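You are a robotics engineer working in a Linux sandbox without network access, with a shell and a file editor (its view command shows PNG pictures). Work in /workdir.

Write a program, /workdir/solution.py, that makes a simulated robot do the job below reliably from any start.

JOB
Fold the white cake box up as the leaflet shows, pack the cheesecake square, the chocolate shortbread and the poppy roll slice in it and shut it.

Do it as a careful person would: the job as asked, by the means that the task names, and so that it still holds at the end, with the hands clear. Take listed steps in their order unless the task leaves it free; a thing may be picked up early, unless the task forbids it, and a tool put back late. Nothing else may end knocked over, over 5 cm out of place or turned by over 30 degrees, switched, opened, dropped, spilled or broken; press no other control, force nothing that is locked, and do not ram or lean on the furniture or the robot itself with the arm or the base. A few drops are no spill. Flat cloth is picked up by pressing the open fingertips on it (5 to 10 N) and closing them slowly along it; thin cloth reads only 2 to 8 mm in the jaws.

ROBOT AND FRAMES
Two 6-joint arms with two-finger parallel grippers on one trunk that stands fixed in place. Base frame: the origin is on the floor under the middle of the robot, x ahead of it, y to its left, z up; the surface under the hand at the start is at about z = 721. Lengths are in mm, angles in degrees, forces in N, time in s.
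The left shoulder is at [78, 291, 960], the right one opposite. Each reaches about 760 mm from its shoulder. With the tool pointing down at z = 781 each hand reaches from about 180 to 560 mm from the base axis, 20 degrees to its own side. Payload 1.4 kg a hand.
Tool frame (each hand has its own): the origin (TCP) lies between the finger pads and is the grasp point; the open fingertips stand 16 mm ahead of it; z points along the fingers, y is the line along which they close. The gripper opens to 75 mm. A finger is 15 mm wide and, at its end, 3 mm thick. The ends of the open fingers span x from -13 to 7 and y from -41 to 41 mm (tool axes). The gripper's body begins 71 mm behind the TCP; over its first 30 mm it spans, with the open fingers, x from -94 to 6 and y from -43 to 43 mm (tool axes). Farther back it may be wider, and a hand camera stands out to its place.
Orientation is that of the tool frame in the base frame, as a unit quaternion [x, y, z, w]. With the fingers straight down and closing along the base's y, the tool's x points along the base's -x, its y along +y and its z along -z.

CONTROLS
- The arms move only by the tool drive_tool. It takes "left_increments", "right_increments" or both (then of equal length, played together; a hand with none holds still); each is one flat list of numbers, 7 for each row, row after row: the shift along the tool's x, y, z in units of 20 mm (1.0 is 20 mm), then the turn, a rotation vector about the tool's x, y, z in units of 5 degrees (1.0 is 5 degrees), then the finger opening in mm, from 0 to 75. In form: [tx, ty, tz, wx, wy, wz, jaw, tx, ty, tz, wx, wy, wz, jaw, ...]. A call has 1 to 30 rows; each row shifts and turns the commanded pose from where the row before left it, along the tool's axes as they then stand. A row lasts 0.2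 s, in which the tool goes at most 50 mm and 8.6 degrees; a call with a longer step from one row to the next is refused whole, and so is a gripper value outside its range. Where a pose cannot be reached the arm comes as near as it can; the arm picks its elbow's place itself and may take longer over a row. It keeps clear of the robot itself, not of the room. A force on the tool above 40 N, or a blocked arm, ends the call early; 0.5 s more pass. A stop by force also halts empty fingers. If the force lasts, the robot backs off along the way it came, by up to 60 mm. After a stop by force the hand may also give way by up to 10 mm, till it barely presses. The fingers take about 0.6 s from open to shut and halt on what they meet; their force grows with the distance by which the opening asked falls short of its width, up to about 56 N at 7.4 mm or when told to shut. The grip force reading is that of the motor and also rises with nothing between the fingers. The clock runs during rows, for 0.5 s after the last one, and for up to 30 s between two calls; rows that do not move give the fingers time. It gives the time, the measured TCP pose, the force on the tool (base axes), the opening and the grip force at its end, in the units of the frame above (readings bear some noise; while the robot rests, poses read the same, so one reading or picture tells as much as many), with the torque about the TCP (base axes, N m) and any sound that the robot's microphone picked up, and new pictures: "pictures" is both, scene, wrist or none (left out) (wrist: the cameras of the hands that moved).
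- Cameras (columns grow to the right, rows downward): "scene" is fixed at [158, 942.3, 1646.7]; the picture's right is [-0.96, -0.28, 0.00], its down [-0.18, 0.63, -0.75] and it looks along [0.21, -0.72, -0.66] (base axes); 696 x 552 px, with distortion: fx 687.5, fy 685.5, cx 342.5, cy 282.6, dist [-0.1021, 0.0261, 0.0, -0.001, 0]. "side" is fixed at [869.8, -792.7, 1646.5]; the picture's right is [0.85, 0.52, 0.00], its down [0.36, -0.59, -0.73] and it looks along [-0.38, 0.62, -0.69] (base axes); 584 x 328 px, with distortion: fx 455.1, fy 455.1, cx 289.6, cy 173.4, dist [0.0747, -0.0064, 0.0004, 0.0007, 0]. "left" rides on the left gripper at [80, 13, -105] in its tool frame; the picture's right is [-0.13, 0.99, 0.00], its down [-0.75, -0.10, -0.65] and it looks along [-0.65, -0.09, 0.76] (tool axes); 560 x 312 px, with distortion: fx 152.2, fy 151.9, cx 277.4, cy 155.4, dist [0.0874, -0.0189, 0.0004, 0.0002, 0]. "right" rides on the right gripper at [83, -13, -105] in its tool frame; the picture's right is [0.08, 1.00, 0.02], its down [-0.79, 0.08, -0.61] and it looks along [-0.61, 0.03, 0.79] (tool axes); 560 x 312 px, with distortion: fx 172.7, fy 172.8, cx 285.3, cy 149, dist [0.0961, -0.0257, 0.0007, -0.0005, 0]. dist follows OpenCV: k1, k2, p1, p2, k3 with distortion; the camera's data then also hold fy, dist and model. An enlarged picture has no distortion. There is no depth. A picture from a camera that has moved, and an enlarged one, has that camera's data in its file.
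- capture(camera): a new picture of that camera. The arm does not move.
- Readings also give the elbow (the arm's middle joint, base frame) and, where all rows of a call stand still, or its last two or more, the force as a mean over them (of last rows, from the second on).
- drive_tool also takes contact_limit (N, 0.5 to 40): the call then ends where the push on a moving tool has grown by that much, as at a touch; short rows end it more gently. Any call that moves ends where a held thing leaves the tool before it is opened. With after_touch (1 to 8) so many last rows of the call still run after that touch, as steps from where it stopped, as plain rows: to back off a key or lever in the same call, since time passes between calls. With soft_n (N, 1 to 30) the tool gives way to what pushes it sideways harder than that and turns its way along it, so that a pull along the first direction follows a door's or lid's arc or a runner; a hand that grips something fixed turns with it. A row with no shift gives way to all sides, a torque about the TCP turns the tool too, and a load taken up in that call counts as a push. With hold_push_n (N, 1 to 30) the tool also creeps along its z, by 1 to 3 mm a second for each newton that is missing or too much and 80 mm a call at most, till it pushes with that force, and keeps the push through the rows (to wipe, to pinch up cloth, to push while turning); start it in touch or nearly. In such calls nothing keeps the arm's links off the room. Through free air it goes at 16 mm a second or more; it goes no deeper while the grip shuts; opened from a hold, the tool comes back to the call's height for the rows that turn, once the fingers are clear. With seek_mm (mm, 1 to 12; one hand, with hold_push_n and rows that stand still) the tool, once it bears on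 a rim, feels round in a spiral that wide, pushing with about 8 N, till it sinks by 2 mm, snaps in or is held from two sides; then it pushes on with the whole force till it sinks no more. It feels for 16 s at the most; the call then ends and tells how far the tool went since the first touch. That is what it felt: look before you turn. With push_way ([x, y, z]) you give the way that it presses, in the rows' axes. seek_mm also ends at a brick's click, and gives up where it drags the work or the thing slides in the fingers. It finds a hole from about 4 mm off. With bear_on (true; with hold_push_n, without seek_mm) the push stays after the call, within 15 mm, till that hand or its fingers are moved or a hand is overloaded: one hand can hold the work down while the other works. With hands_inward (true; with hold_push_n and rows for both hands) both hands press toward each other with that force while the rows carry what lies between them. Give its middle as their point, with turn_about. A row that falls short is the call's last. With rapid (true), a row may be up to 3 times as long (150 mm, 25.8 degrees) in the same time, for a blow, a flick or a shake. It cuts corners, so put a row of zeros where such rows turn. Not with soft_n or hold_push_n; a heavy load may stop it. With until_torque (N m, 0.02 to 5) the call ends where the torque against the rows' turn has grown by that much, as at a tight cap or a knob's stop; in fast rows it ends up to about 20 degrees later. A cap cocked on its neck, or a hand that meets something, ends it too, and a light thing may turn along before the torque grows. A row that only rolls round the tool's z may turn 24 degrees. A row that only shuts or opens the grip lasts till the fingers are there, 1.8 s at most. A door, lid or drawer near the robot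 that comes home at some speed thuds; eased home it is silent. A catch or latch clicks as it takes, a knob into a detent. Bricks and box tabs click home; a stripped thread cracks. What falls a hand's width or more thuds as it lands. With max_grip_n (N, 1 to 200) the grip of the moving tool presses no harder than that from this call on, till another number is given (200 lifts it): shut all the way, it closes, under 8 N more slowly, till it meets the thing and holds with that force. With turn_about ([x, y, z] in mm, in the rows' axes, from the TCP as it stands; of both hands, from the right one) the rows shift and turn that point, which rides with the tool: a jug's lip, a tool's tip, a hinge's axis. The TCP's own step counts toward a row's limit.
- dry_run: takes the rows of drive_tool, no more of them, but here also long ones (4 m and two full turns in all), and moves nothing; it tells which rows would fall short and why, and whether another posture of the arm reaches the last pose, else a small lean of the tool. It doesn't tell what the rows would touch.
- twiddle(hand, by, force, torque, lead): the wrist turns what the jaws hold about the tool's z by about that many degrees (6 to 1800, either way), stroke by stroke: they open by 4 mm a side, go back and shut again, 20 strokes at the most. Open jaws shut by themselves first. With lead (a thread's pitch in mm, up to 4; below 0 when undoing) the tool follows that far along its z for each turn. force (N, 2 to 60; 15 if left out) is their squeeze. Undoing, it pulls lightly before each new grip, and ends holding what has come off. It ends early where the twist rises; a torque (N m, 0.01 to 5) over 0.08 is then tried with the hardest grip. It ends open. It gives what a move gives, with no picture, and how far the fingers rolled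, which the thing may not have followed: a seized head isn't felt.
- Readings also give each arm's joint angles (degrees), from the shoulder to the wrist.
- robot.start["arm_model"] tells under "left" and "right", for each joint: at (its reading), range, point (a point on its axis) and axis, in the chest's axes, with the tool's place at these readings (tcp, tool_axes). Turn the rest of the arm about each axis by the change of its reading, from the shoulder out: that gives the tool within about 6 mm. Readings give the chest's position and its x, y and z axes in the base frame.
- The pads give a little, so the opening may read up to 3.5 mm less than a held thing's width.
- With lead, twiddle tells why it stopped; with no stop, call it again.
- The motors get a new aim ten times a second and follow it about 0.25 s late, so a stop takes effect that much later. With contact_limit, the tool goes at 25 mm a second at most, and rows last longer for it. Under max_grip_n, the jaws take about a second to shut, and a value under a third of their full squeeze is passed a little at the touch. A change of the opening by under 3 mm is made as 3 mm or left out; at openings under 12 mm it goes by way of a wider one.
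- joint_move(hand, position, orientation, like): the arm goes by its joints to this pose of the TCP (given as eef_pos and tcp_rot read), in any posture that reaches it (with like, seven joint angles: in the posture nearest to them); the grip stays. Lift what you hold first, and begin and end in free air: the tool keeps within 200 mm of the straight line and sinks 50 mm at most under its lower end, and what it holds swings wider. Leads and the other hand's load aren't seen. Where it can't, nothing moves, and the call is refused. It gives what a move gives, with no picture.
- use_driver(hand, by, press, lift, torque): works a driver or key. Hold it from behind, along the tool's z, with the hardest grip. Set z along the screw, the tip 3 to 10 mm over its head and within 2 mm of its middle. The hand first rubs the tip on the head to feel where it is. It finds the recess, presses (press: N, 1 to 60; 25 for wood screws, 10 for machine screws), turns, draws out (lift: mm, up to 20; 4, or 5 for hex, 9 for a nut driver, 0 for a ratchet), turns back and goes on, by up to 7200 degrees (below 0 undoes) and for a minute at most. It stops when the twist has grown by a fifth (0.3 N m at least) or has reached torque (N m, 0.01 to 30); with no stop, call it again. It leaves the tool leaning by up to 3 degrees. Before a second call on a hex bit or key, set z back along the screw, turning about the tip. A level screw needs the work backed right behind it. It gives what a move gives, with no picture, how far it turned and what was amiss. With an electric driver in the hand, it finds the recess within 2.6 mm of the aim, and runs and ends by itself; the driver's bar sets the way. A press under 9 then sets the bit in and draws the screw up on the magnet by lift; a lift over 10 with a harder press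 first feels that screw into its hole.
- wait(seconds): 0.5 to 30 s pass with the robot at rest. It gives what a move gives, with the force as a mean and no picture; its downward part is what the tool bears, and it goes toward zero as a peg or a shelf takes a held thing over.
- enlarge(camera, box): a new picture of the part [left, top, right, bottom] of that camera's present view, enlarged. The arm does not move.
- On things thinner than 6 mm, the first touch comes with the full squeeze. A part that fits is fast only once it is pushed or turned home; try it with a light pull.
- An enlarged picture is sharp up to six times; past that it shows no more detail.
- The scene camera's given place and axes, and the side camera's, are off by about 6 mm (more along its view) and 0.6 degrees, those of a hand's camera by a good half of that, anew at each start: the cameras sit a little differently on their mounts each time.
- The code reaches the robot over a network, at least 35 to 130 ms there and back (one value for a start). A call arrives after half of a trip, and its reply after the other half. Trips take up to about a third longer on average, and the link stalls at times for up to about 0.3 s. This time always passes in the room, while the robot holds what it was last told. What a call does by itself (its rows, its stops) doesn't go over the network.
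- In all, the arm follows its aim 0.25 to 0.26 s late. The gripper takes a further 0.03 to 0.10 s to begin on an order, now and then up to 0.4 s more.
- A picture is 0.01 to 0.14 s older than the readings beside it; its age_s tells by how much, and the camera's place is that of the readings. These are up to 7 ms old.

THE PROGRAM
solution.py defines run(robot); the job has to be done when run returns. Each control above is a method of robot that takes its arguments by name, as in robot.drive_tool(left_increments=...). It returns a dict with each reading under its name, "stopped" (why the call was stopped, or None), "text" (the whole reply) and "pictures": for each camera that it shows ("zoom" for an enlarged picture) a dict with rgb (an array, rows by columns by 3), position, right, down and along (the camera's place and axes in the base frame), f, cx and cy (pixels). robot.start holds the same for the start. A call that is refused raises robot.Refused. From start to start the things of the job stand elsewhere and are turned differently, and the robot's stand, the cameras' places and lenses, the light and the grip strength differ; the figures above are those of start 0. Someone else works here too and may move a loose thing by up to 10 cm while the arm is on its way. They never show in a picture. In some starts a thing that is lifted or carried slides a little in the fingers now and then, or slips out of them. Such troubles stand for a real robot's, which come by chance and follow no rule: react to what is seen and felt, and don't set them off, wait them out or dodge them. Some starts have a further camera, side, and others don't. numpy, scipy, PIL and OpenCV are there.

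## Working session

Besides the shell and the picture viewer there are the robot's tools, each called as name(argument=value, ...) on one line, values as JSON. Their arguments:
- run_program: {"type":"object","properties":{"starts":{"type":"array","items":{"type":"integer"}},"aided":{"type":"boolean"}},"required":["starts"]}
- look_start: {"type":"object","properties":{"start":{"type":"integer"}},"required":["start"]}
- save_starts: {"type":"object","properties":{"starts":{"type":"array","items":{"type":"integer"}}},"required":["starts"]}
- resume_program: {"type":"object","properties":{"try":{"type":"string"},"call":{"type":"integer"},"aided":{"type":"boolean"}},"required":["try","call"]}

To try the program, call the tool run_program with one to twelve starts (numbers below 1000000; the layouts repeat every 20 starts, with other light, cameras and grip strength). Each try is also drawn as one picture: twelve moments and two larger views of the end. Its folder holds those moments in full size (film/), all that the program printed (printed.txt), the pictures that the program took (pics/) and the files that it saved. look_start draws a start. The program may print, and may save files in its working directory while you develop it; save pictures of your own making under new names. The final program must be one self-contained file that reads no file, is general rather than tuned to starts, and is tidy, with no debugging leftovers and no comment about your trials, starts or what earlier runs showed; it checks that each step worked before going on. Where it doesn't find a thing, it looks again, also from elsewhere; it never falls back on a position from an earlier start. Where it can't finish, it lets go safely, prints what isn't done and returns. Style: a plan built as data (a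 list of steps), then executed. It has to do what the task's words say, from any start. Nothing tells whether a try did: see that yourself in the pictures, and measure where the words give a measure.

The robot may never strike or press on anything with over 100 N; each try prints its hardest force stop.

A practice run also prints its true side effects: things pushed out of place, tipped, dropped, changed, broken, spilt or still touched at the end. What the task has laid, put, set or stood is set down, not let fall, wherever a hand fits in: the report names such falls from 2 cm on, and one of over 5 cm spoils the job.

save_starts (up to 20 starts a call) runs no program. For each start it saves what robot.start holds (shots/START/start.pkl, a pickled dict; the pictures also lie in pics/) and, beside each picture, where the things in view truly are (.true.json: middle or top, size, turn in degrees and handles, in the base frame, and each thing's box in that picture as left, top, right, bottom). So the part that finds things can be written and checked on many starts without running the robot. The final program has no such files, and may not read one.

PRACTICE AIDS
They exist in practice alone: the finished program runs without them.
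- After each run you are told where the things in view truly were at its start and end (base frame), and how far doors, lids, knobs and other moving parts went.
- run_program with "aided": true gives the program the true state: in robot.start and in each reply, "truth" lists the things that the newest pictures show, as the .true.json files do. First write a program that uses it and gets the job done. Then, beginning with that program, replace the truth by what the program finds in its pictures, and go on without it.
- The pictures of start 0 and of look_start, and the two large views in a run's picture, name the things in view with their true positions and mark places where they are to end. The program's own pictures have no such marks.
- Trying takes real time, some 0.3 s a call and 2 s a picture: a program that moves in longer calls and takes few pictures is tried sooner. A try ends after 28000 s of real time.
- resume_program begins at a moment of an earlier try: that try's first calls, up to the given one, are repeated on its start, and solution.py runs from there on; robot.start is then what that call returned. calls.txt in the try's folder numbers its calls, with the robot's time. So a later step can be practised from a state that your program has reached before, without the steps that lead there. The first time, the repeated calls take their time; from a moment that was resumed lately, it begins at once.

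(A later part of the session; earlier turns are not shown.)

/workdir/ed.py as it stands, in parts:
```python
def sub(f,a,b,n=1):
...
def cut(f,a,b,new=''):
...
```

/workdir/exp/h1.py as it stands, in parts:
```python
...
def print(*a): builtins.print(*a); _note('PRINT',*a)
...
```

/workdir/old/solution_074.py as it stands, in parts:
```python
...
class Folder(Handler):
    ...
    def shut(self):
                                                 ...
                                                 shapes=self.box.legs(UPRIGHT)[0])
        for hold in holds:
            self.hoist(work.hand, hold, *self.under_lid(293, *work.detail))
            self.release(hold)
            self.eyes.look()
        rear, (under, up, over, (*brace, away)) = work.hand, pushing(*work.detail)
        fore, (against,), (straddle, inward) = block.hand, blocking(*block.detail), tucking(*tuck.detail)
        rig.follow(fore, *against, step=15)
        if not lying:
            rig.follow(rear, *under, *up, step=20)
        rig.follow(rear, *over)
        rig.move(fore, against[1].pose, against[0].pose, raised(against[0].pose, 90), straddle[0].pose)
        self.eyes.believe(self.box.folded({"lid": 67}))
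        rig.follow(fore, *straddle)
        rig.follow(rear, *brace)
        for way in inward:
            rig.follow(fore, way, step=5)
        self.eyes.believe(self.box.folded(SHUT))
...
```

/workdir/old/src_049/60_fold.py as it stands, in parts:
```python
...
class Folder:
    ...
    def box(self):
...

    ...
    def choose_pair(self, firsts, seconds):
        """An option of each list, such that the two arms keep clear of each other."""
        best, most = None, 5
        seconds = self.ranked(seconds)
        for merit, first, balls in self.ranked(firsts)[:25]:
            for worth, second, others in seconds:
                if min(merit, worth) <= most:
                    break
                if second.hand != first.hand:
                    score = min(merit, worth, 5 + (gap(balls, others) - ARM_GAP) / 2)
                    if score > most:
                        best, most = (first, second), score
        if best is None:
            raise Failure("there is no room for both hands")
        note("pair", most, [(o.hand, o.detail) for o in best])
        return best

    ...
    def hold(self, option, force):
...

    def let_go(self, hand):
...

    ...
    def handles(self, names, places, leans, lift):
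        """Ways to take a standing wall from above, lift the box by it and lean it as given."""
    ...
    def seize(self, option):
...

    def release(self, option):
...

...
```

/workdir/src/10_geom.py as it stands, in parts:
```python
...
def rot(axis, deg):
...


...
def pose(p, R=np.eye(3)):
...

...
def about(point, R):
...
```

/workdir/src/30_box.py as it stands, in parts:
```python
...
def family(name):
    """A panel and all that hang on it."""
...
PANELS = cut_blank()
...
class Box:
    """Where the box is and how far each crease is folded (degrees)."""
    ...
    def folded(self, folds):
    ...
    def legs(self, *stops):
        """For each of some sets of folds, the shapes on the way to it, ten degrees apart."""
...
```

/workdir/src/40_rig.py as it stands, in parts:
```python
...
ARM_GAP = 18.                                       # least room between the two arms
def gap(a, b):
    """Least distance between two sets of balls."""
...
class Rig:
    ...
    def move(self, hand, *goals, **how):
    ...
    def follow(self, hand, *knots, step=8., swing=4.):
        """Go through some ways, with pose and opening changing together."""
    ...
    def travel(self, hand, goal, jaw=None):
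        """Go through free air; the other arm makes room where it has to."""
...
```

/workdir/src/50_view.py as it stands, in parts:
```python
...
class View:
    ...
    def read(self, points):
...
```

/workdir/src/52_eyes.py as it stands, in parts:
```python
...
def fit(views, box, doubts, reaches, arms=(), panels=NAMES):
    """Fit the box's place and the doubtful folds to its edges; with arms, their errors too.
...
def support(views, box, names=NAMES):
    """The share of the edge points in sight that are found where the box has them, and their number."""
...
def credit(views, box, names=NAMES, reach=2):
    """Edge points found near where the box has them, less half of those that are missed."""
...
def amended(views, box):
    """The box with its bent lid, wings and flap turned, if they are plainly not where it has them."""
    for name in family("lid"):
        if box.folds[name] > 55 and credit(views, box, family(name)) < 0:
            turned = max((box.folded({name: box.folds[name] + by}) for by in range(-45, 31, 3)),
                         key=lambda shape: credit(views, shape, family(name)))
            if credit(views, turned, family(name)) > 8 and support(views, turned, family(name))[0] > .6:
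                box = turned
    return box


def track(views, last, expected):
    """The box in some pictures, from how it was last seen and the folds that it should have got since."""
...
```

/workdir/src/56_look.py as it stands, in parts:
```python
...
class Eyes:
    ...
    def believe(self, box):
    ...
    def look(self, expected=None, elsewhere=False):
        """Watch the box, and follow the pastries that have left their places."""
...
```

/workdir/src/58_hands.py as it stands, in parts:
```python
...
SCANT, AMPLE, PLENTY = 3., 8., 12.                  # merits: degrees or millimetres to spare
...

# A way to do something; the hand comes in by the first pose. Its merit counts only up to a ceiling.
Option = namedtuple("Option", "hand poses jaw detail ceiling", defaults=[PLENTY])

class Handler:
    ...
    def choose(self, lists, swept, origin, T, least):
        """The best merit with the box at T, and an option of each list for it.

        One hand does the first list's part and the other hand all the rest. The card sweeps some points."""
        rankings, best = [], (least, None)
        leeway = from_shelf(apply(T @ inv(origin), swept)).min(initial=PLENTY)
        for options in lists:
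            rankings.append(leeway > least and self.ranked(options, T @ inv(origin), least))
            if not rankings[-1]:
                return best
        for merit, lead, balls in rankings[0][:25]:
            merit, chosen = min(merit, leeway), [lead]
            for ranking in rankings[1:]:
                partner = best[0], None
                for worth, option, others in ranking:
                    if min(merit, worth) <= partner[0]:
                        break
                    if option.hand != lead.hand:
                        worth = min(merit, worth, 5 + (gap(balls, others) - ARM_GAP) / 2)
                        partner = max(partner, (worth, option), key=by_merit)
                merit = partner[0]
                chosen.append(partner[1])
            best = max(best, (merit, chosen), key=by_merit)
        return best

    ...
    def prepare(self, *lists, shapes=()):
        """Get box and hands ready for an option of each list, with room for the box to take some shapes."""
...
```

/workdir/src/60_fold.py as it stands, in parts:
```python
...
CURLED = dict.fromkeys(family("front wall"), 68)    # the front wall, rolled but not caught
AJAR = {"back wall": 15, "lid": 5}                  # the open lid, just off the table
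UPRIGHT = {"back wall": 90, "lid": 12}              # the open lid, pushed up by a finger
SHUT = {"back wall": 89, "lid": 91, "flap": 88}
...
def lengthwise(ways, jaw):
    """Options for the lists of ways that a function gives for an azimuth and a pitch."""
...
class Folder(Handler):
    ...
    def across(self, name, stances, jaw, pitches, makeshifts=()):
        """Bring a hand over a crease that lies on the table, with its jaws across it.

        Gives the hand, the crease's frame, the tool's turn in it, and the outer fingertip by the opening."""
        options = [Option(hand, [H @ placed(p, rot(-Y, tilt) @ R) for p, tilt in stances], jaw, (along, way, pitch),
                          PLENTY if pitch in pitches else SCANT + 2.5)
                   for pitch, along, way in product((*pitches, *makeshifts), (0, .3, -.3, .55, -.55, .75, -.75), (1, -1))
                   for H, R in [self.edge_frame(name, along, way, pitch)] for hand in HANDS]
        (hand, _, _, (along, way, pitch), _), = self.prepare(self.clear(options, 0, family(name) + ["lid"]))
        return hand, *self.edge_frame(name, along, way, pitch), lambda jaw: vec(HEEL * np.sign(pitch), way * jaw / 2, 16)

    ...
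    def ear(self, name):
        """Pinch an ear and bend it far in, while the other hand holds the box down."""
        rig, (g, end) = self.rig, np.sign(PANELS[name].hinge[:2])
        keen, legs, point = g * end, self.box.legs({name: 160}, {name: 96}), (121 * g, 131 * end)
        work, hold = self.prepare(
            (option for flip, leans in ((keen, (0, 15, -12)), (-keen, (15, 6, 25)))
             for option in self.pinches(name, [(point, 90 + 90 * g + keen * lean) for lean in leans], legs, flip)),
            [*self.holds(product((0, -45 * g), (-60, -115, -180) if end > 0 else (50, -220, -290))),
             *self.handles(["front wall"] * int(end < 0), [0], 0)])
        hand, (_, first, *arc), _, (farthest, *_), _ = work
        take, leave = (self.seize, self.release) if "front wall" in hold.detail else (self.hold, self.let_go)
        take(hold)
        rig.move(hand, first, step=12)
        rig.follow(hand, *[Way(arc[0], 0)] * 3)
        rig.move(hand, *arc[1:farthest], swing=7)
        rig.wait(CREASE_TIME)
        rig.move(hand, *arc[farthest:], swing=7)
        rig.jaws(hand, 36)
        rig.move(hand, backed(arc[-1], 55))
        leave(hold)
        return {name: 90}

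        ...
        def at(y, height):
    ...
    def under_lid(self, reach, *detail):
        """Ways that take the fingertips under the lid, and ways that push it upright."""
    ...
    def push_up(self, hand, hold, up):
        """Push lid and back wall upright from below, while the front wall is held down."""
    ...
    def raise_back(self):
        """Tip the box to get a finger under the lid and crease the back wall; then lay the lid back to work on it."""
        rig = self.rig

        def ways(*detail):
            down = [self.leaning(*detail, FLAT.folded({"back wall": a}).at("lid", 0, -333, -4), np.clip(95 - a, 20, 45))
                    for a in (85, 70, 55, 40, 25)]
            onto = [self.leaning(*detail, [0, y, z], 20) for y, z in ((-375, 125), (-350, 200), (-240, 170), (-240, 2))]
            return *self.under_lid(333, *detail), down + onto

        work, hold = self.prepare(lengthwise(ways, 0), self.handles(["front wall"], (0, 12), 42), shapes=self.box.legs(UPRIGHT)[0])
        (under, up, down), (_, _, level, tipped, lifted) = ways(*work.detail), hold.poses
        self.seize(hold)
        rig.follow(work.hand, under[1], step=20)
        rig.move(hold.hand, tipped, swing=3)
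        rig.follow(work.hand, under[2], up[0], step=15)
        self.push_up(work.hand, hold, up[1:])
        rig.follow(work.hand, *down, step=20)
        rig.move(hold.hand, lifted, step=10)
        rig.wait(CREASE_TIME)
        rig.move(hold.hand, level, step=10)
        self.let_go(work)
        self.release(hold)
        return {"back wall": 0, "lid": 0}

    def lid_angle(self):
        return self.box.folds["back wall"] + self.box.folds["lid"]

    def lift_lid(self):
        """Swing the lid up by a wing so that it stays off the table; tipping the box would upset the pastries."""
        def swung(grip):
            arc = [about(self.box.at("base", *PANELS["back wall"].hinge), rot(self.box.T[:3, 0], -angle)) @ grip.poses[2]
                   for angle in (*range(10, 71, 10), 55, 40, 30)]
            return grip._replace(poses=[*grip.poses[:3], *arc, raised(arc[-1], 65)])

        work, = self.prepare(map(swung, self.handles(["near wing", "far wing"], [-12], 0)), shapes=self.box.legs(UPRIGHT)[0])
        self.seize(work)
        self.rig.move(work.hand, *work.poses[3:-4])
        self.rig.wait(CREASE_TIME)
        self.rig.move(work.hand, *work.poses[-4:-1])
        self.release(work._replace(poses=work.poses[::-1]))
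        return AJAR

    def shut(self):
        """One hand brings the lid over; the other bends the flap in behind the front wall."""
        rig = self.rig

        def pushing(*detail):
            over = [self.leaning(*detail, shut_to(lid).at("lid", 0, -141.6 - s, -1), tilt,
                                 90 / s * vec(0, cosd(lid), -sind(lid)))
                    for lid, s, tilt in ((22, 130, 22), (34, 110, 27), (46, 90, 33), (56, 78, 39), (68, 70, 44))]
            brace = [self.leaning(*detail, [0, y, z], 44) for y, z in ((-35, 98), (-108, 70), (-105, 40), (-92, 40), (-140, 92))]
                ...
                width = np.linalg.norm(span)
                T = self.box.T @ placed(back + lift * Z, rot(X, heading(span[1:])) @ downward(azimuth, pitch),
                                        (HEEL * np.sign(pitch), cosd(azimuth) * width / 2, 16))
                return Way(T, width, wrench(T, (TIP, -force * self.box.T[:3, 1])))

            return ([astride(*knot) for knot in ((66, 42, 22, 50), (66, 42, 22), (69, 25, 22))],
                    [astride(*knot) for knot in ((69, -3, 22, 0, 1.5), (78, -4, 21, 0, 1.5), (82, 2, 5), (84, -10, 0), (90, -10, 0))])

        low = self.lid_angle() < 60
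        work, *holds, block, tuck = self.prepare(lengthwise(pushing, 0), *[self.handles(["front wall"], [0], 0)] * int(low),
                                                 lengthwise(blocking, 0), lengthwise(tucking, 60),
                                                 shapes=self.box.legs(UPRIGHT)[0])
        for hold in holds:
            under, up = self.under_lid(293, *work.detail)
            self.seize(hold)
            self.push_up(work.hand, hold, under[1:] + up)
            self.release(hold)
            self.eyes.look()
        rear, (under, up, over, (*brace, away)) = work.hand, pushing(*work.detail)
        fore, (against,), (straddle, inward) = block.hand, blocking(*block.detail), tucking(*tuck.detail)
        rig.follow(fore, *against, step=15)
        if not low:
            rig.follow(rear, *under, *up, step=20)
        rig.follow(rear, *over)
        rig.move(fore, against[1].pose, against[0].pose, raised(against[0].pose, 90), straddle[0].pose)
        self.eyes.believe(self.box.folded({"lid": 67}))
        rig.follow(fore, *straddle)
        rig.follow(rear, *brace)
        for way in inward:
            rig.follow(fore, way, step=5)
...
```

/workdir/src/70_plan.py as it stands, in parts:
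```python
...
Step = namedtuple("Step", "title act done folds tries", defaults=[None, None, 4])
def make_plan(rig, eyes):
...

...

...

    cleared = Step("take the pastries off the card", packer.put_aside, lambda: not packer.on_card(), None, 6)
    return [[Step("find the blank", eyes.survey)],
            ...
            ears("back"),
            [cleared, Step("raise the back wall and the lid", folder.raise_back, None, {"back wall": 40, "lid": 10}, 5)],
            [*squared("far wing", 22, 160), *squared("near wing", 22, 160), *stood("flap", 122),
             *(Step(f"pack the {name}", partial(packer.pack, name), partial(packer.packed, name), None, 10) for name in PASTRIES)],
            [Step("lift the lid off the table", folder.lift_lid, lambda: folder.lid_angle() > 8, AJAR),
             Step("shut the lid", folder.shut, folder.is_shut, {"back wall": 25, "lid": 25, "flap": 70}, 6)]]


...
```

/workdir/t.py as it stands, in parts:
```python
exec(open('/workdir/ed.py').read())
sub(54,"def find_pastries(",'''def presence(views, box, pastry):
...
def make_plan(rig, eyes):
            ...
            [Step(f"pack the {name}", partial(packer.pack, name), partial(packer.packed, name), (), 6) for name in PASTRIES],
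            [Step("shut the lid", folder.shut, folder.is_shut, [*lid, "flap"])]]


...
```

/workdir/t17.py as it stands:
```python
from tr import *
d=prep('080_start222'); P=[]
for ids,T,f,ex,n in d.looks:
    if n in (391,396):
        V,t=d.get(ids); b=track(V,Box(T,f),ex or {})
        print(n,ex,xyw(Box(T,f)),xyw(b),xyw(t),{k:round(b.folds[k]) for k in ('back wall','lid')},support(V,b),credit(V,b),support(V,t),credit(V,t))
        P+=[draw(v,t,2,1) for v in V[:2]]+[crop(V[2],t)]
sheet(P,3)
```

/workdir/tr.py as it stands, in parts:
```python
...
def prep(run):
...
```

View /workdir/pics/m.png

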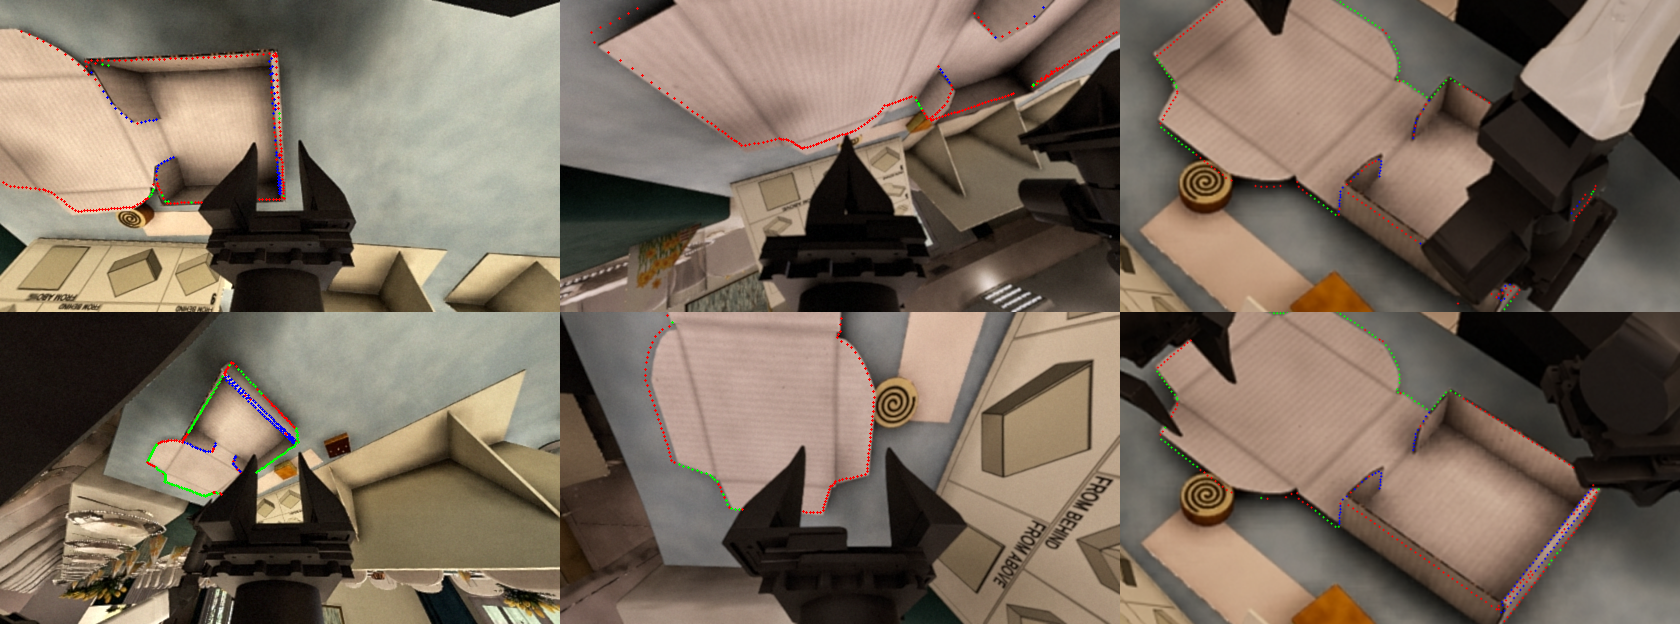

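```bash
cd /workdir && cat > e.py <<'E'
exec(open('/workdir/ed.py').read())
sub(58,'''# A way to do something; the hand comes in by the first pose. Its merit counts only up to a ceiling.
Option = namedtuple("Option", "hand poses jaw detail ceiling", defaults=[PLENTY])''',
'''# A way to do something; the hand comes in by the first pose. Its merit counts only up to a ceiling,
# and it may meet only the first few poses of the other hand.
Option = namedtuple("Option", "hand poses jaw detail ceiling meets", defaults=[PLENTY, None])''')
sub(58,"for merit, lead, balls in rankings[0][:25]:","for merit, lead, (centres, r) in rankings[0][:25]:")
sub(58,"5 + (gap(balls, others) - ARM_GAP) / 2)","5 + (gap((centres[:option.meets], r), others) - ARM_GAP) / 2)")
sub(60,'''AJAR = {"back wall": 15, "lid": 5}                  # the open lid, just off the table
''','')
cut(60,'    def lift_lid(self):','    def shut(self):','''    def wing_lifts(self):
        """Ways to take a wing, swing the lid off the table by it and let go."""
        swing = about(self.box.at("base", *PANELS["back wall"].hinge), rot(self.box.T[:3, 0], -21))
        for grip in self.handles(["near wing", "far wing"], [-12], 0):
            yield grip._replace(poses=[*grip.poses[:3], *swing @ grip.poses[2::-1]], meets=4)

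    def lift_lid(self, hand, lift, hold, under, up):
        """Lift the lid by a wing till a finger gets under it, and push it upright; the packed box stays level."""
        rig = self.rig
        self.seize(lift)
        rig.move(lift.hand, lift.poses[3], step=12)
        rig.follow(hand, *under[1:], up[0], step=15)
        self.release(lift._replace(poses=lift.poses[::-1]))
        rig.travel(hold.hand, hold.poses[0], hold.jaw)
        self.seize(hold)
        self.push_up(hand, hold, up[1:])
        self.release(hold)
        self.eyes.look()

''')
cut(60,'        low = self.lid_angle() < 60','        rear, (under, up, over','''        grips = [self.wing_lifts(), self.handles(["front wall"], [0], 0)] if self.lid_angle() < 6 else []
        work, *grips, block, tuck = self.prepare(lengthwise(pushing, 0), *grips, lengthwise(blocking, 0), lengthwise(tucking, 60),
                                                 shapes=self.box.legs(UPRIGHT)[0])
        if grips:
            self.lift_lid(work.hand, *grips, *self.under_lid(293, *work.detail))
''')
sub(60,"        if not low:\n","        if not grips:\n")
sub(60,'''        self.let_go(work)
        self.release(hold)
        return {"back wall": 0, "lid": 0}''','''        self.let_go(work)
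        self.release(hold)
        self.creased.add("back wall")
        return {"back wall": 0, "lid": 0}''')
sub(70,'''[Step("lift the lid off the table", folder.lift_lid, lambda: folder.lid_angle() > 8, AJAR),
             Step("shut''','[Step("shut')
sub(70,'''Step("raise the back wall and the lid", folder.raise_back, None, {''','''Step("raise the back wall and the lid", folder.raise_back, laid_back, {''')
sub(70,'''    cleared = Step(''','''    def laid_back():
        return "back wall" in folder.creased and folder.lid_angle() < 25

    cleared = Step(''')
sub(52,'''"""The box with its bent lid, wings and flap turned, if they are plainly not where it has them."""
    for name in family("lid"):''','''"""The box with its bent back wall, lid, wings and flap turned, if they are plainly not where it has them."""
    for name in family("back wall"):''')
sub(52,'''            turned = max((box.folded({name: box.folds[name] + by}) for by in range(-45, 31, 3)),''',
'''            least = 0 if name == "back wall" else box.folds[name] - 45
            turned = max((box.folded({name: angle}) for angle in np.arange(least, box.folds[name] + 31, 3)),''')
E
cat ed.py; python3 e.py && sed -n '/def wing_lifts/,/def pushing/p' src/60_fold.py | head -5; python3 t17.py; grep -h -A14 'raise the back' runs/0{69,71,72,80}*/log.txt | grep 'look' | grep -v 'bw=[89][0-9]' | grep -o 't[0-9]* \|bw=[-0-9]*\|lid=[-0-9]*\|bw[+-][0-9]*\|lid[+-][0-9]*' | sort | uniq -c | tr '\n' ' ' | tr -s ' '
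```

```text
def sub(f,a,b,n=1):
    f=P(f); s=open(f).read(); assert a in s,(f,a); assert n==0 or s.count(a)==1,(f,a,s.count(a)); open(f,'w').write(s.replace(a,b))
def cut(f,a,b,new=''):
    f=P(f); s=open(f).read(); i=s.index(a); j=s.index(b,i) if b else len(s); open(f,'w').write(s[:i]+new+s[j:])
def P(f):
    import glob
    return glob.glob(f'/workdir/src/{f}_*.py')[0] if isinstance(f,int) else f
    def wing_lifts(self):
        """Ways to take a wing, swing the lid off the table by it and let go."""
        swing = about(self.box.at("base", *PANELS["back wall"].hinge), rot(self.box.T[:3, 0], -21))
        for grip in self.handles(["near wing", "far wing"], [-12], 0):
            yield grip._replace(poses=[*grip.poses[:3], *swing @ grip.poses[2::-1]], meets=4)
391 {'back wall': 0, 'lid': 0} [297.6 218.  714.6  15.8] [298.6 219.2 714.7  16. ] [300.7 223.2 714.6  15.1] {'back wall': 0, 'lid': 4} (np.float64(0.39807162534435264), np.int64(289)) 22.348063454220174 (np.float64(0.29784172661870506), np.int64(207)) -102.88245797725139
396 None [298.9 215.3 714.7  15.6] [296.1 222.7 714.7  14.7] [300.7 223.2 714.6  15.1] {'back wall': 105, 'lid': 4} (np.float64(0.5364341085271318), np.int64(346)) 128.42788757499773 (np.float64(0.5723039215686274), np.int64(467)) 194.65140350834696
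 1 bw+4 2 bw+7 20 bw=0 1 bw=26 1 bw=27 2 lid+7 5 lid-4 2 lid-5 1 lid=-2 1 lid=-3 2 lid=0 21 t0 
```

```bash
cd /workdir && cat > t17.py <<'E'
from tr import *
d=prep('080_start222'); P=[]; F=family('back wall')
for ids,T,f,ex,n in d.looks:
    if n in (391,396,410,414,428):
        V,t=d.get(ids); b=track(V,Box(T,f),ex or {})
        r=lambda s:np.r_[credit(V,s,F),support(V,s,F)[0]*100,support(V,s,F)[1],credit(V,s)]
        print(n,{k:round(b.folds[k]) for k in F},r(b),[r(b.folded({'back wall':a})) for a in (-3,0,105)])
        c=fit(V,b.folded({'back wall':0,'lid':0}),{},(9,6,4,3,2))[0]; print('   flat refit',r(c))
E
python3 t17.py; grep -l 'bw=2[67]' runs/0{69,71,72,80}*/log.txt
```

```text
391 {'back wall': 0, 'lid': 4, 'flap': 0, 'far wing': 0, 'near wing': 0} [-9.5 33.7 94.  22.3] [array([-117.9,    5.9,   17. ,  -84.7]), array([-15.7,  33.8,  94. ,  16.1]), array([-45.1,  18.1,  31. ,   3.9])]
   flat refit [ -82.1   16.1   45.  -137.3]
396 {'back wall': 105, 'lid': 4, 'flap': 0, 'far wing': 0, 'near wing': 1} [-38.5  24.3  43.  128.4] [array([-99.9,  16.8,  57. ,  96.8]), array([-93.5,  17.2,  59. , 102.9]), array([-42.7,  20.9,  37. , 124.6])]
   flat refit [-89.9  19.6  67.   40. ]
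410 {'back wall': 105, 'lid': 4, 'flap': 0, 'far wing': 7, 'near wing': 1} [-18.3  31.6  54.  235.4] [array([100.4,  66.2, 219. , 395.4]), array([  3.3,  40.8, 135. , 298.3]), array([-29.7,  26.2,  45. , 222.1])]
   flat refit [202.3  86.8 290.  491.8]
414 {'back wall': 106, 'lid': 4, 'flap': 0, 'far wing': -2, 'near wing': 1} [-22.9  30.6  52.  231.7] [array([162.6,  75.3, 271. , 454.4]), array([-10.4,  38.2, 132. , 281.3]), array([-36.5,  24.6,  43. , 216.6])]
   flat refit [198.7  80.5 293.  482.4]
428 {'back wall': 106, 'lid': 4, 'flap': 0, 'far wing': -3, 'near wing': 0} [-12.4  31.8  54.  255. ] [array([117.9,  63.3, 217. , 420.7]), array([-22.1,  34.1, 115. , 282.1]), array([-34.7,  21.7,  38. , 231.2])]
   flat refit [154.9  72.  250.  456. ]
runs/069_start175/log.txt
runs/080_start213/log.txt
runs/080_start225/log.txt
runs/080_start229/log.txt
runs/080_start231/log.txt
```

```bash
cd /workdir && cp old/src_080/52_eyes.py src/ && cat > e.py <<'E'
exec(open('/workdir/ed.py').read())
sub(70,'''    def laid_back():
        return "back wall" in folder.creased and folder.lid_angle() < 25

''','')
sub(70,"folder.raise_back, laid_back,","folder.raise_back, None,")
sub(60,'''        rig.follow(work.hand, *down, step=20)
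''','''        rig.follow(work.hand, *down, step=20)
        self.eyes.believe(self.box.folded(LAID_BACK))
''')
sub(60,'''        self.creased.add("back wall")
        return {"back wall": 0, "lid": 0}''','''        return LAID_BACK''')
sub(60,'''UPRIGHT = {''','''LAID_BACK = {"back wall": 0, "lid": 0}
UPRIGHT = {''')
sub(60,'''    def lid_angle(self):
        return self.box.folds["back wall"] + self.box.folds["lid"]

''','')
sub(60,'''        grips = [self.wing_lifts(), self.handles(["front wall"], [0], 0)] if self.lid_angle() < 6 else []
''','''        lying = self.box.folds["back wall"] + self.box.folds["lid"] < 12
        if lying:
            self.eyes.believe(self.box.folded(LAID_BACK))
        grips = [self.wing_lifts(), self.handles(["front wall"], [0], 0)] if lying else []
''')
sub(60,"        if grips:\n","        if lying:\n")
sub(60,"        if not grips:\n","        if not lying:\n")
E
python3 e.py && ./mk 'calls=1500' && time python3 mall.py | cut -c1-200; cat mall.py | cut -c1-200
```

```text
0: priFS!too many values to unpack staFS!too many values to unpack creFS!too many values to unpack creFS!too many values to unpack creFS!too many values to unpack creFS!too many values to unpack creFS
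1: priFS!too many values to unpack staFS!too many values to unpack creFS!too many values to unpack creFS!too many values to unpack creFS!too many values to unpack creFS!too many values to unpack creFS
2: priFS!too many values to unpack staFS!too many values to unpack creFS!too many values to unpack creFS!too many values to unpack creFS!too many values to unpack creFS!too many values to unpack creFS
3: priFS!too many values to unpack staFS!too many values to unpack creFS!too many values to unpack creFS!too many values to unpack creFS!too many values to unpack creFS!too many values to unpack creFS
4: aside poppy roll slice right [ 500. -480. 727.] priFS!too many values to unpack staFS!too many values to unpack creFS!too many values to unpack creFS!too many values to unpack creFS!too many values
5: priFS!too many values to unpack staFS!too many values to unpack creFS!too many values to unpack creFS!too many values to unpack creFS!too many values to unpack creFS!too many values to unpack creFS
6: priFS!too many values to unpack staFS!too many values to unpack creFS!too many values to unpack creFS!too many values to unpack creFS!too many values to unpack creFS!too many values to unpack creFS
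7: priFS!too many values to unpack staFS!too many values to unpack creFS!too many values to unpack creFS!too many values to unpack creFS!too many values to unpack creFS!too many values to unpack creFS
8: priFS:7.9>12.0 priFS!too many values to unpack staFS!too many values to unpack creFS!too many values to unpack creFS!too many values to unpack creFS!too many values to unpack creFS!too many values 
9: priFS:4.6>11.8 priFS!too many values to unpack staFS!too many values to unpack creFS!too many values to unpack creFS!too many values to unpack creFS!too many values to unpack creFS!too many values 
10: priFS!too many values to unpack staFS!too many values to unpack creFS!too many values to unpack creFS!too many values to unpack creFS!too many values to unpack creFS!too many values to unpack creF
11: priFS!too many values to unpack staFS!too many values to unpack creFS!too many values to unpack creFS!too many values to unpack creFS!too many values to unpack creFS!too many values to unpack creF
12: priFS!too many values to unpack staFS!too many values to unpack creFS!too many values to unpack creFS!too many values to unpack creFS!too many values to unpack creFS!too many values to unpack creF
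13: priFS!too many values to unpack staFS!too many values to unpack creFS!too many values to unpack creFS!too many values to unpack creFS!too many values to unpack creFS!too many values to unpack creF
14: priFS!too many values to unpack staFS!too many values to unpack creFS!too many values to unpack creFS!too many values to unpack creFS!too many values to unpack creFS!too many values to unpack creF
15: priFS!too many values to unpack staFS!too many values to unpack creFS!too many values to unpack creFS!too many values to unpack creFS!too many values to unpack creFS!too many values to unpack creF
16: priFS!too many values to unpack staFS!too many values to unpack creFS!too many values to unpack creFS!too many values to unpack creFS!too many values to unpack creFS!too many values to unpack creF
17: priFS!too many values to unpack staFS!too many values to unpack creFS!too many values to unpack creFS!too many values to unpack creFS!too many values to unpack creFS!too many values to unpack creF
18: priFS!too many values to unpack staFS!too many values to unpack creFS!too many values to unpack creFS!too many values to unpack creFS!too many values to unpack creFS!too many values to unpack creF
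19: priFS:5.0>12.0 priFS!too many values to unpack staFS!too many values to unpack creFS!too many values to unpack creFS!too many values to unpack creFS!too many values to unpack creFS!too many values
import subprocess,sys,re,os
from concurrent.futures import ThreadPoolExecutor
def one(n):
    os.makedirs(f'/tmp/m{n}',exist_ok=True)
    r=subprocess.run(['python3','/workdir/mock.py',n],cwd=f'/tmp/m{n}',capture_output=True,text=True,env=dict(os.environ,OMP_NUM_THREADS='1',OPENBLAS_NUM_THREADS='1'))
    o=n+': '; st=''
    for l in open(f'/tmp/m{n}/log.txt'):
        w=l.split()
        if l[0]=='#': st=w[1][:3]+''.join(x[0].upper() for x in w[3:5])
        elif w[0]=='better': b=w[1]
        elif w[0]=='move': o+=f"{st}:{w[1]}>{b} "
        elif w[0]=='merit' and float(w[1])<8: o+=f'{st}={w[1]} '
        elif w[0]=='pack': o+=f'p{w[1][0]}{w[2][1:]}{w[4]} '
        elif w[0]=='aside': o+=' '.join(w)+' '
        elif w[0]=='PRINT' and w[1]=='Trouble': o+=st+'!'+l.split(':')[1].strip()[:25]+' '
    return o+r.stdout.strip().split('\n')[-1]+r.stderr[-300:]
for s in ThreadPoolExecutor(2).map(one,sys.argv[1:] or sorted(os.listdir('/workdir/ck'),key=int)): print(s[:600],flush=True)
real	0m17.497s
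user	0m31.563s
sys	0m1.890s
```

```bash
cd /workdir && cat > e.py <<'E'
exec(open('/workdir/ed.py').read())
sub(60,"(hand, _, _, (along, way, pitch), _), =","(hand, _, _, (along, way, pitch), *_), =")
sub(60,"hand, (_, first, *arc), _, (farthest, *_), _ = work","hand, (_, first, *arc), _, (farthest, *_), *_ = work")
E
python3 e.py && ./mk 'calls=1500' && time python3 mall.py | sed 's/.*\(shu.*\)/\1/' | rev | cut -c1-130 | rev
```

```text
bash: rev: command not found
bash: rev: command not found

real	2m40.337s
user	4m53.404s
sys	0m12.922s
```

```bash
cd /workdir && for n in $(seq 0 19); do echo -n "$n: "; sed -n '/shut the lid/,$p' /tmp/m$n/log.txt | grep -v '^    #\|^END' | tr -d "'" | sed 's/the //g; s/cpu[0-9]*//; s/left/L/g; s/right/R/g; s/PRINT The box is folded, packed and shut./OK/' | tr '\n' ' ' | cut -c1-300; echo; done
```

```text
0: #325 shut lid  merit 9.9 chosen [(R, (180, 0)), (L, (far wing, -30, 0.55, 1)), (L, (front wall, -15, 0, 1)), (L, (180, 0)), (L, (180, 15))] OK 

1: #337 shut lid  merit 10.0 chosen [(R, (180, -30)), (L, (far wing, -30, 0.55, 1)), (L, (front wall, -15, 0, 1)), (L, (180, 0)), (L, (180, 15))] OK 

2: #372 shut lid  better 10.0 move 3.0 [345. 185.   2.] merit 10.0 chosen [(R, (180, -30)), (L, (far wing, -30, 0.55, 1)), (L, (front wall, -15, 0, 1)), (L, (180, 0)), (L, (180, 15))] OK 

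3: #354 shut lid  merit 9.9 chosen [(R, (180, 0)), (L, (far wing, -30, 0.55, 1)), (L, (front wall, -15, 0, 1)), (L, (180, 0)), (L, (180, 15))] OK 

4: #356 shut lid  merit 10.0 chosen [(R, (180, -30)), (L, (far wing, -30, 0.55, 1)), (L, (front wall, -15, 0.55, 1)), (L, (180, 0)), (L, (180, 15))] OK 

5: #380 shut lid  better 10.0 move 3.0 [358.  60.  -1.] merit 10.0 chosen [(R, (180, -30)), (L, (far wing, -30, 0.55, 1)), (L, (front wall, -15, 0, 1)), (L, (180, -30)), (L, (180, 15))] OK 

6: #336 shut lid  merit 10.0 chosen [(R, (180, -30)), (L, (far wing, -30, 0.55, 1)), (L, (front wall, -15, 0, 1)), (L, (180, 0)), (L, (180, 15))] OK 

7: #359 shut lid  merit 10.0 chosen [(R, (180, -30)), (L, (far wing, -30, 0.55, 1)), (L, (front wall, -15, 0.55, 1)), (L, (180, 0)), (L, (180, 15))] OK 

8: #351 shut lid  merit 10.0 chosen [(R, (180, -30)), (L, (far wing, -30, 0.55, 1)), (L, (front wall, -15, 0, 1)), (L, (180, 0)), (L, (180, 15))] OK 

9: #387 shut lid  better 10.0 move 6.5 [326.  91.  15.] merit 10.0 chosen [(R, (180, -30)), (L, (far wing, -30, 0.55, 1)), (L, (front wall, -15, -0.55, 1)), (L, (180, 15)), (L, (180, 15))] OK 

10: #376 shut lid  merit 9.1 chosen [(R, (180, -15)), (L, (far wing, -30, 0.55, 1)), (L, (front wall, -15, 0.55, 1)), (L, (180, -15)), (L, (180, -30))] OK 

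11: #349 shut lid  merit 10.0 chosen [(R, (180, -30)), (L, (far wing, -30, 0.55, 1)), (L, (front wall, -15, 0, 1)), (L, (180, 0)), (L, (180, 15))] OK 

12: #339 shut lid  merit 10.0 chosen [(R, (180, -30)), (L, (far wing, -30, 0.55, 1)), (L, (front wall, -15, 0, 1)), (L, (180, 0)), (L, (180, 15))] OK 

13: #384 shut lid  merit 10.0 chosen [(R, (180, -30)), (L, (far wing, -30, 0.55, 1)), (L, (front wall, -15, 0, 1)), (L, (180, 0)), (L, (180, 15))] OK 

14: #386 shut lid  merit 9.9 chosen [(R, (180, 0)), (L, (far wing, -30, 0.55, 1)), (L, (front wall, -15, 0, 1)), (L, (180, 0)), (L, (180, 15))] OK 

15: #350 shut lid  better 10.0 move 3.0 [352. 171.  10.] merit 10.0 chosen [(R, (180, -30)), (L, (far wing, -30, 0.55, 1)), (L, (front wall, -15, 0, 1)), (L, (180, 0)), (L, (180, 15))] OK 

16: #332 shut lid  merit 10.0 chosen [(R, (180, -30)), (L, (far wing, -30, 0.55, 1)), (L, (front wall, -15, 0, 1)), (L, (180, 0)), (L, (180, 15))] OK 

17: #367 shut lid  merit 10.0 chosen [(R, (180, -30)), (L, (far wing, -30, 0.55, 1)), (L, (front wall, -15, 0, 1)), (L, (180, 0)), (L, (180, 15))] OK 

18: #347 shut lid  merit 10.0 chosen [(R, (180, -30)), (L, (far wing, -30, 0.55, 1)), (L, (front wall, -15, 0, 1)), (L, (180, 0)), (L, (180, 15))] OK 

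19: #346 shut lid  merit 10.0 chosen [(R, (180, -30)), (L, (far wing, -30, 0.55, 1)), (L, (front wall, -15, 0, 1)), (L, (180, 0)), (L, (180, 15))] OK 
```

```bash
cd /workdir && ./mk 'calls=1500,trace=["lid"]' 080_start225 730
```

```text
(no output)
```

resume_program(try="080_start225", call=730, aided=true)

```text
start 225: the program ran to its end; ended at 1278 s after 70 calls; force stops 1, the hardest at 41 N; side effects: none; picture: runs/081_start225/film.png
truly, at the start (base frame, mm): white cake box middle [418.0, -66.0, 721.0], turned 171.0 degrees; cheesecake square middle [598.0, 92.0, 734.0], turned -85.0 degrees; white cake box inside top [418.0, -68.0, 722.0], turned 171.0 degrees; chocolate shortbread middle [497.0, 198.0, 730.0], turned 73.0 degrees; poppy roll slice middle [683.0, -8.0, 733.0], turned -28.0 degrees; white cake box right side middle [308.0, -49.0, 721.0], turned to 0.0 degrees (shut 90.0, open 0.0); white cake box right back ear middle [290.0, -162.0, 721.0], turned to 0.0 degrees (shut 90.0, open 0.0); white cake box right front ear middle [326.0, 66.0, 721.0], turned to -0.0 degrees (shut 90.0, open 0.0); white cake box back wall middle [400.0, -181.0, 721.0], turned to -0.0 degrees (shut 90.0, open 0.0); white cake box inner wall middle [445.0, 104.0, 721.0], turned to -0.0 degrees (shut 90.0, open 0.0); white cake box wall top middle [441.0, 76.0, 721.0], turned to -0.0 degrees (shut 90.0, open 0.0); white cake box front wall middle [437.0, 48.0, 721.0], turned to -0.0 degrees (shut 90.0, open 0.0); white cake box right lid wing middle [280.0, -279.0, 721.0], turned to 0.0 degrees (shut 90.0, open 0.0); white cake box lid middle [382.0, -291.0, 721.0], turned to -0.0 degrees (shut 90.0, open 0.0); white cake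 box left side middle [529.0, -84.0, 721.0], turned to -0.0 degrees (shut 90.0, open 0.0); white cake box left back ear middle [511.0, -198.0, 721.0], turned to 0.0 degrees (shut 90.0, open 0.0)
truly, at the end (base frame, mm): white cake box middle [385.0, 41.0, 721.0], turned 178.0 degrees; cheesecake square middle [421.0, 5.0, 734.0], turned -91.0 degrees; white cake box inside top [385.0, 40.0, 722.0], turned 178.0 degrees; chocolate shortbread middle [361.0, 7.0, 732.0], turned 88.0 degrees; poppy roll slice middle [384.0, 73.0, 733.0], turned 46.0 degrees; white cake box right front ear middle [331.0, 130.0, 747.0], turned to 89.6 degrees (shut 90.0, open 0.0); white cake box wall top middle [388.0, 129.0, 773.0], turned to 90.7 degrees (shut 90.0, open 0.0); white cake box front wall middle [388.0, 131.0, 747.0], turned to 89.5 degrees (shut 90.0, open 0.0); white cake box inner wall middle [388.0, 126.0, 747.0], turned to 88.5 degrees (shut 90.0, open 0.0); white cake box lid flap middle [388.0, 123.0, 748.0], turned to 86.8 degrees (shut 90.0, open 0.0); white cake box left front ear middle [444.0, 127.0, 746.0], turned to 89.6 degrees (shut 90.0, open 0.0); leaflet middle [562.0, 373.0, 853.0], turned 130.0 degrees; white cake box right side middle [299.0, 44.0, 747.0], turned to 90.1 degrees (shut 90.0, open 0.0); white cake box right lid wing middle [305.0, 42.0, 751.0], turned to 97.6 degrees (shut 90.0, open 0.0); white cake box right back ear middle [324.0, -44.0, 747.0], turned to 89.5 degrees (shut 90.0, open 0.0); white cake box back wall middle [382.0, -49.0, 747.0], turned to 87.8 degrees (shut 90.0, open 0.0)
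truly, parts that move: white cake box right side turns from 90 (shut) to 0 (open) degrees: 0 at the start, 0 to 151.6 on the way, 90.1 at the end; white cake box right back ear turns from 90 (shut) to 0 (open) degrees: 0 at the start, -25.7 to 160 on the way, 89.5 at the end; white cake box right front ear turns from 90 (shut) to 0 (open) degrees: -0 at the start, -25.2 to 159.3 on the way, 89.6 at the end; white cake box back wall turns from 90 (shut) to 0 (open) degrees: -0 at the start, -7.5 to 90.5 on the way, 87.8 at the end; white cake box inner wall turns from 90 (shut) to 0 (open) degrees: -0 at the start, -0 to 108.4 on the way, 88.5 at the end; white cake box wall top turns from 90 (shut) to 0 (open) degrees: -0 at the start, -0 to 102.1 on the way, 90.7 at the end; white cake box front wall turns from 90 (shut) to 0 (open) degrees: -0 at the start, -0 to 90.5 on the way, 89.5 at the end; white cake box right lid wing turns from 90 (shut) to 0 (open) degrees: 0 at the start, 0 to 167.6 on the way, 97.6 at the end
The box is folded, packed and shut.
```

```bash
cd /workdir && sed -n '/chosen/,$p' runs/081_start225/log.txt | head -34 | cut -c1-170; ./mk 'calls=1500,stop="pack the poppy roll slice"' 080_start213 700
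```

```text
chosen [('right', (180, -30)), ('left', ('near wing', -30, -0.55, -1)), ('left', ('front wall', -15, 0.55, 1)), ('left', (180, -30)), ('left', (180, 0))]
    #731 r[-101 -380 188] e[0 2 -1] w67.8 box[386,40,721]y-2t0 sF=91 sN=90 feF=90 feN=90 beF=93 beN=93 fw=90 wt=91 iw=88 lid=3 wF=97 wN=98 fl=68 chee[35,-36,13] choc[-25,
    #732 l[-66 -216 74] e[3 2 2] w44.5  
    #733 r[5 -354 87] e[-1 3 -0] w0.0 g46  
  look#736 box[386,40,721]y-2t0 sF=91 sN=90 feF=90 feN=90 beF=93 beN=93 fw=90 wt=91 iw=88 lid=3 wF=97 wN=98 fl=68 chee[35,-36,13] choc[-25,-35,11] popp[-3,31,12] |[-2.3 -
    #737 l[-76 -218 21] e[4 -1 3] w44.5  
    #738 l[-77 -218 18] e[2 -0 0] w1.1 g59 box[385,41,721]y-2t0 beF=92 lid=2 wN=102 chee[37,-36,13] choc[-23,-35,11] popp[-1,31,12]  
    #739 l[-78 -204 56] e[0 -1 -6] w0.9 g60 box[385,42,721]y-2t0 bw=13 lid=9 wN=101 chee[36,-36,13] choc[-24,-35,11] popp[-2,31,12]  
    #740 r[7 -287 59] e[2 -3 -5] w0.0 g45 box[384,42,721]y-2t0 bw=14 wN=102 chee[37,-36,13] choc[-23,-35,11] popp[-1,31,12]  
    #741 l[-79 -204 56] e[-0 -1 -6] w0.9 g59  
    #742 l[-81 -202 54] e[-1 1 -8] w44.5 wN=98  
    #743 l[-71 -183 105] e[-2 0 -8] w44.5  
    #744 l[-49 87 72] e[-1 -3 -1] w44.5 box[384,43,721]y-2t0 choc[-23,-36,11]  
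    #745 l[-48 87 17] e[-0 -3 -1] w44.5  
    #746 l[-49 88 15] e[-1 -1 -3] w5.5 g59 box[385,42,721]y-2t0 wt=92 chee[36,-36,13] choc[-24,-36,11] popp[-2,31,12]  
    #747 l[-49 88 16] e[-1 -1 -2] w5.5 g58  
    #748 r[6 -66 201] e[0 -3 -3] w0.0 g45 bw=87 lid=14 choc[-23,-35,11]  
  look#752 box[385,42,721]y-2t0 beF=92 wt=92 bw=87 lid=14 chee[36,-36,13] choc[-23,-35,11] popp[-2,31,12] |
    #753 l[-49 88 16] e[-1 -1 -2] w5.5 g59 chee[37,-36,13]  
    #754 l[-49 87 15] e[-1 -1 -3] w43.5 wt=91  
    #755 l[-48 87 68] e[-0 -1 -5] w43.5  
  look#758 wt=91 chee[37,-36,13] |
    #759 l[3 95 23] e[-2 -1 -1] w0.0 g45 lid=13  
    #760 r[5 -24 82] e[-1 3 0] w0.0 g45 bw=90 lid=68  
    #761 l[1 75 154] e[1 1 -1] w0.0 g45  
    #762 l[-0 69 96] e[-0 -0 -1] w55.9  
    #763 r[4 -93 42] e[-1 1 -0] w0.0 g45 bw=89 lid=69  
    #764 l[0 57 93] e[0 3 -4] w29.1 bw=87 lid=74 fl=114 chee[36,-36,13]  
    #765 l[0 60 76] e[0 -1 1] w29.3 g1 lid=79 fl=116 chee[37,-36,13]  
    #766 l[2 63 73] e[2 -3 2] w33.4 g4 beN=92 bw=88 lid=81 fl=104  
    #767 l[2 57 92] e[2 -3 23] w28.1 g36 beF=90 beN=89 bw=86 lid=76 fl=110 choc[-23,-36,11]  
    #768 l[-0 63 67] e[-0 1 14] w27.2 g31 box[385,41,721]y-2t0 beN=90 bw=87 lid=85 fl=107 choc[-23,-35,11] popp[-1,31,12]  
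    #770 l[0 63 67] e[0 1 14] w27.0 g30  
    #771 l[2 62 123] e[2 1 -4] w22.0 lid=66 fl=69 popp[-2,32,12]  
```

resume_program(try="080_start213", call=700, aided=true)

```text
start 213: the program ran to its end; ended at 1040 s after 0 calls; force stops 0; side effects: cb poppy broken; cb poppy was dropped, not set down; picture: runs/082_start213/film.png
truly, at the start (base frame, mm): white cake box middle [345.0, 120.0, 721.0], turned 155.0 degrees; cheesecake square middle [375.0, -227.0, 733.0], turned -51.0 degrees; white cake box inside top [344.0, 119.0, 722.0], turned 155.0 degrees; chocolate shortbread middle [541.0, -11.0, 733.0], turned -112.0 degrees; poppy roll slice middle [590.0, 154.0, 731.0], turned -14.0 degrees; white cake box left lid wing middle [340.0, -134.0, 721.0], turned to 0.0 degrees (shut 90.0, open 0.0); white cake box left back ear middle [397.0, -32.0, 721.0], turned to 0.0 degrees (shut 90.0, open 0.0); white cake box lid middle [248.0, -87.0, 721.0], turned to 0.0 degrees (shut 90.0, open 0.0); white cake box lid flap middle [203.0, -184.0, 721.0], turned to 0.0 degrees (shut 90.0, open 0.0); white cake box back wall middle [296.0, 15.0, 721.0], turned to -0.0 degrees (shut 90.0, open 0.0); white cake box right side middle [244.0, 167.0, 721.0], turned to 0.0 degrees (shut 90.0, open 0.0); leaflet middle [636.0, -242.0, 853.0], turned -104.0 degrees; white cake box right front ear middle [293.0, 273.0, 721.0], turned to -0.0 degrees (shut 90.0, open 0.0); white cake box front wall middle [394.0, 224.0, 721.0], turned to -0.0 degrees (shut 90.0, open 0.0); white cake box right lid wing middle [153.0, -46.0, 721.0], turned to 0.0 degrees (shut 90.0, open 0.0); white cake box right back ear middle [195.0, 63.0, 721.0], turned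 to 0.0 degrees (shut 90.0, open 0.0)
truly, at the end (base frame, mm): white cake box middle [377.0, 351.0, 721.0], turned 173.0 degrees; cheesecake square middle [408.0, 313.0, 735.0], turned -7.0 degrees; white cake box inside top [377.0, 350.0, 722.0], turned 173.0 degrees; chocolate shortbread middle [341.0, 321.0, 733.0], turned -97.0 degrees; poppy roll slice middle [577.0, 222.0, 731.0], turned -9.0 degrees; white cake box left back ear middle [425.0, 259.0, 747.0], turned to 92.5 degrees (shut 90.0, open 0.0); white cake box left side middle [463.0, 341.0, 748.0], turned to 90.3 degrees (shut 90.0, open 0.0); leaflet middle [754.0, 203.0, 853.0], turned 76.0 degrees; white cake box left lid wing middle [428.0, 112.0, 742.0], turned to 97.2 degrees (shut 90.0, open 0.0); white cake box back wall middle [363.0, 236.0, 722.0], turned to 0.0 degrees (shut 90.0, open 0.0); white cake box left front ear middle [444.0, 431.0, 747.0], turned to 89.6 degrees (shut 90.0, open 0.0); fork middle [115.0, -506.0, 767.0], turned -14.0 degrees; white cake box lid middle [349.0, 125.0, 722.0], turned to -0.0 degrees (shut 90.0, open 0.0); white cake box right back ear middle [309.0, 273.0, 747.0], turned to 92.6 degrees (shut 90.0, open 0.0); white cake box wall top middle [388.0, 438.0, 774.0], turned to 88.4 degrees (shut 90.0, open 0.0); white cake box inner wall middle [388.0, 435.0, 748.0], turned to 90.8 degrees (shut 90.0, open 0.0)
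truly, parts that move: white cake box left lid wing turns from 90 (shut) to 0 (open) degrees: 0 at the start, 0 to 165.9 on the way, 97.2 at the end; white cake box left back ear turns from 90 (shut) to 0 (open) degrees: 0 at the start, -27.5 to 159.4 on the way, 92.5 at the end; white cake box lid turns from 90 (shut) to 0 (open) degrees: 0 at the start, -2.9 to 11.7 on the way, -0 at the end; white cake box lid flap turns from 90 (shut) to 0 (open) degrees: 0 at the start, 0 to 117.5 on the way, 65.5 at the end; white cake box back wall turns from 90 (shut) to 0 (open) degrees: -0 at the start, -15.4 to 3 on the way, 0 at the end; white cake box right side turns from 90 (shut) to 0 (open) degrees: 0 at the start, 0 to 151.1 on the way, 90.4 at the end; white cake box right front ear turns from 90 (shut) to 0 (open) degrees: -0 at the start, -24.4 to 159.2 on the way, 89.6 at the end; white cake box front wall turns from 90 (shut) to 0 (open) degrees: -0 at the start, -0 to 90.5 on the way, 89.5 at the end
```

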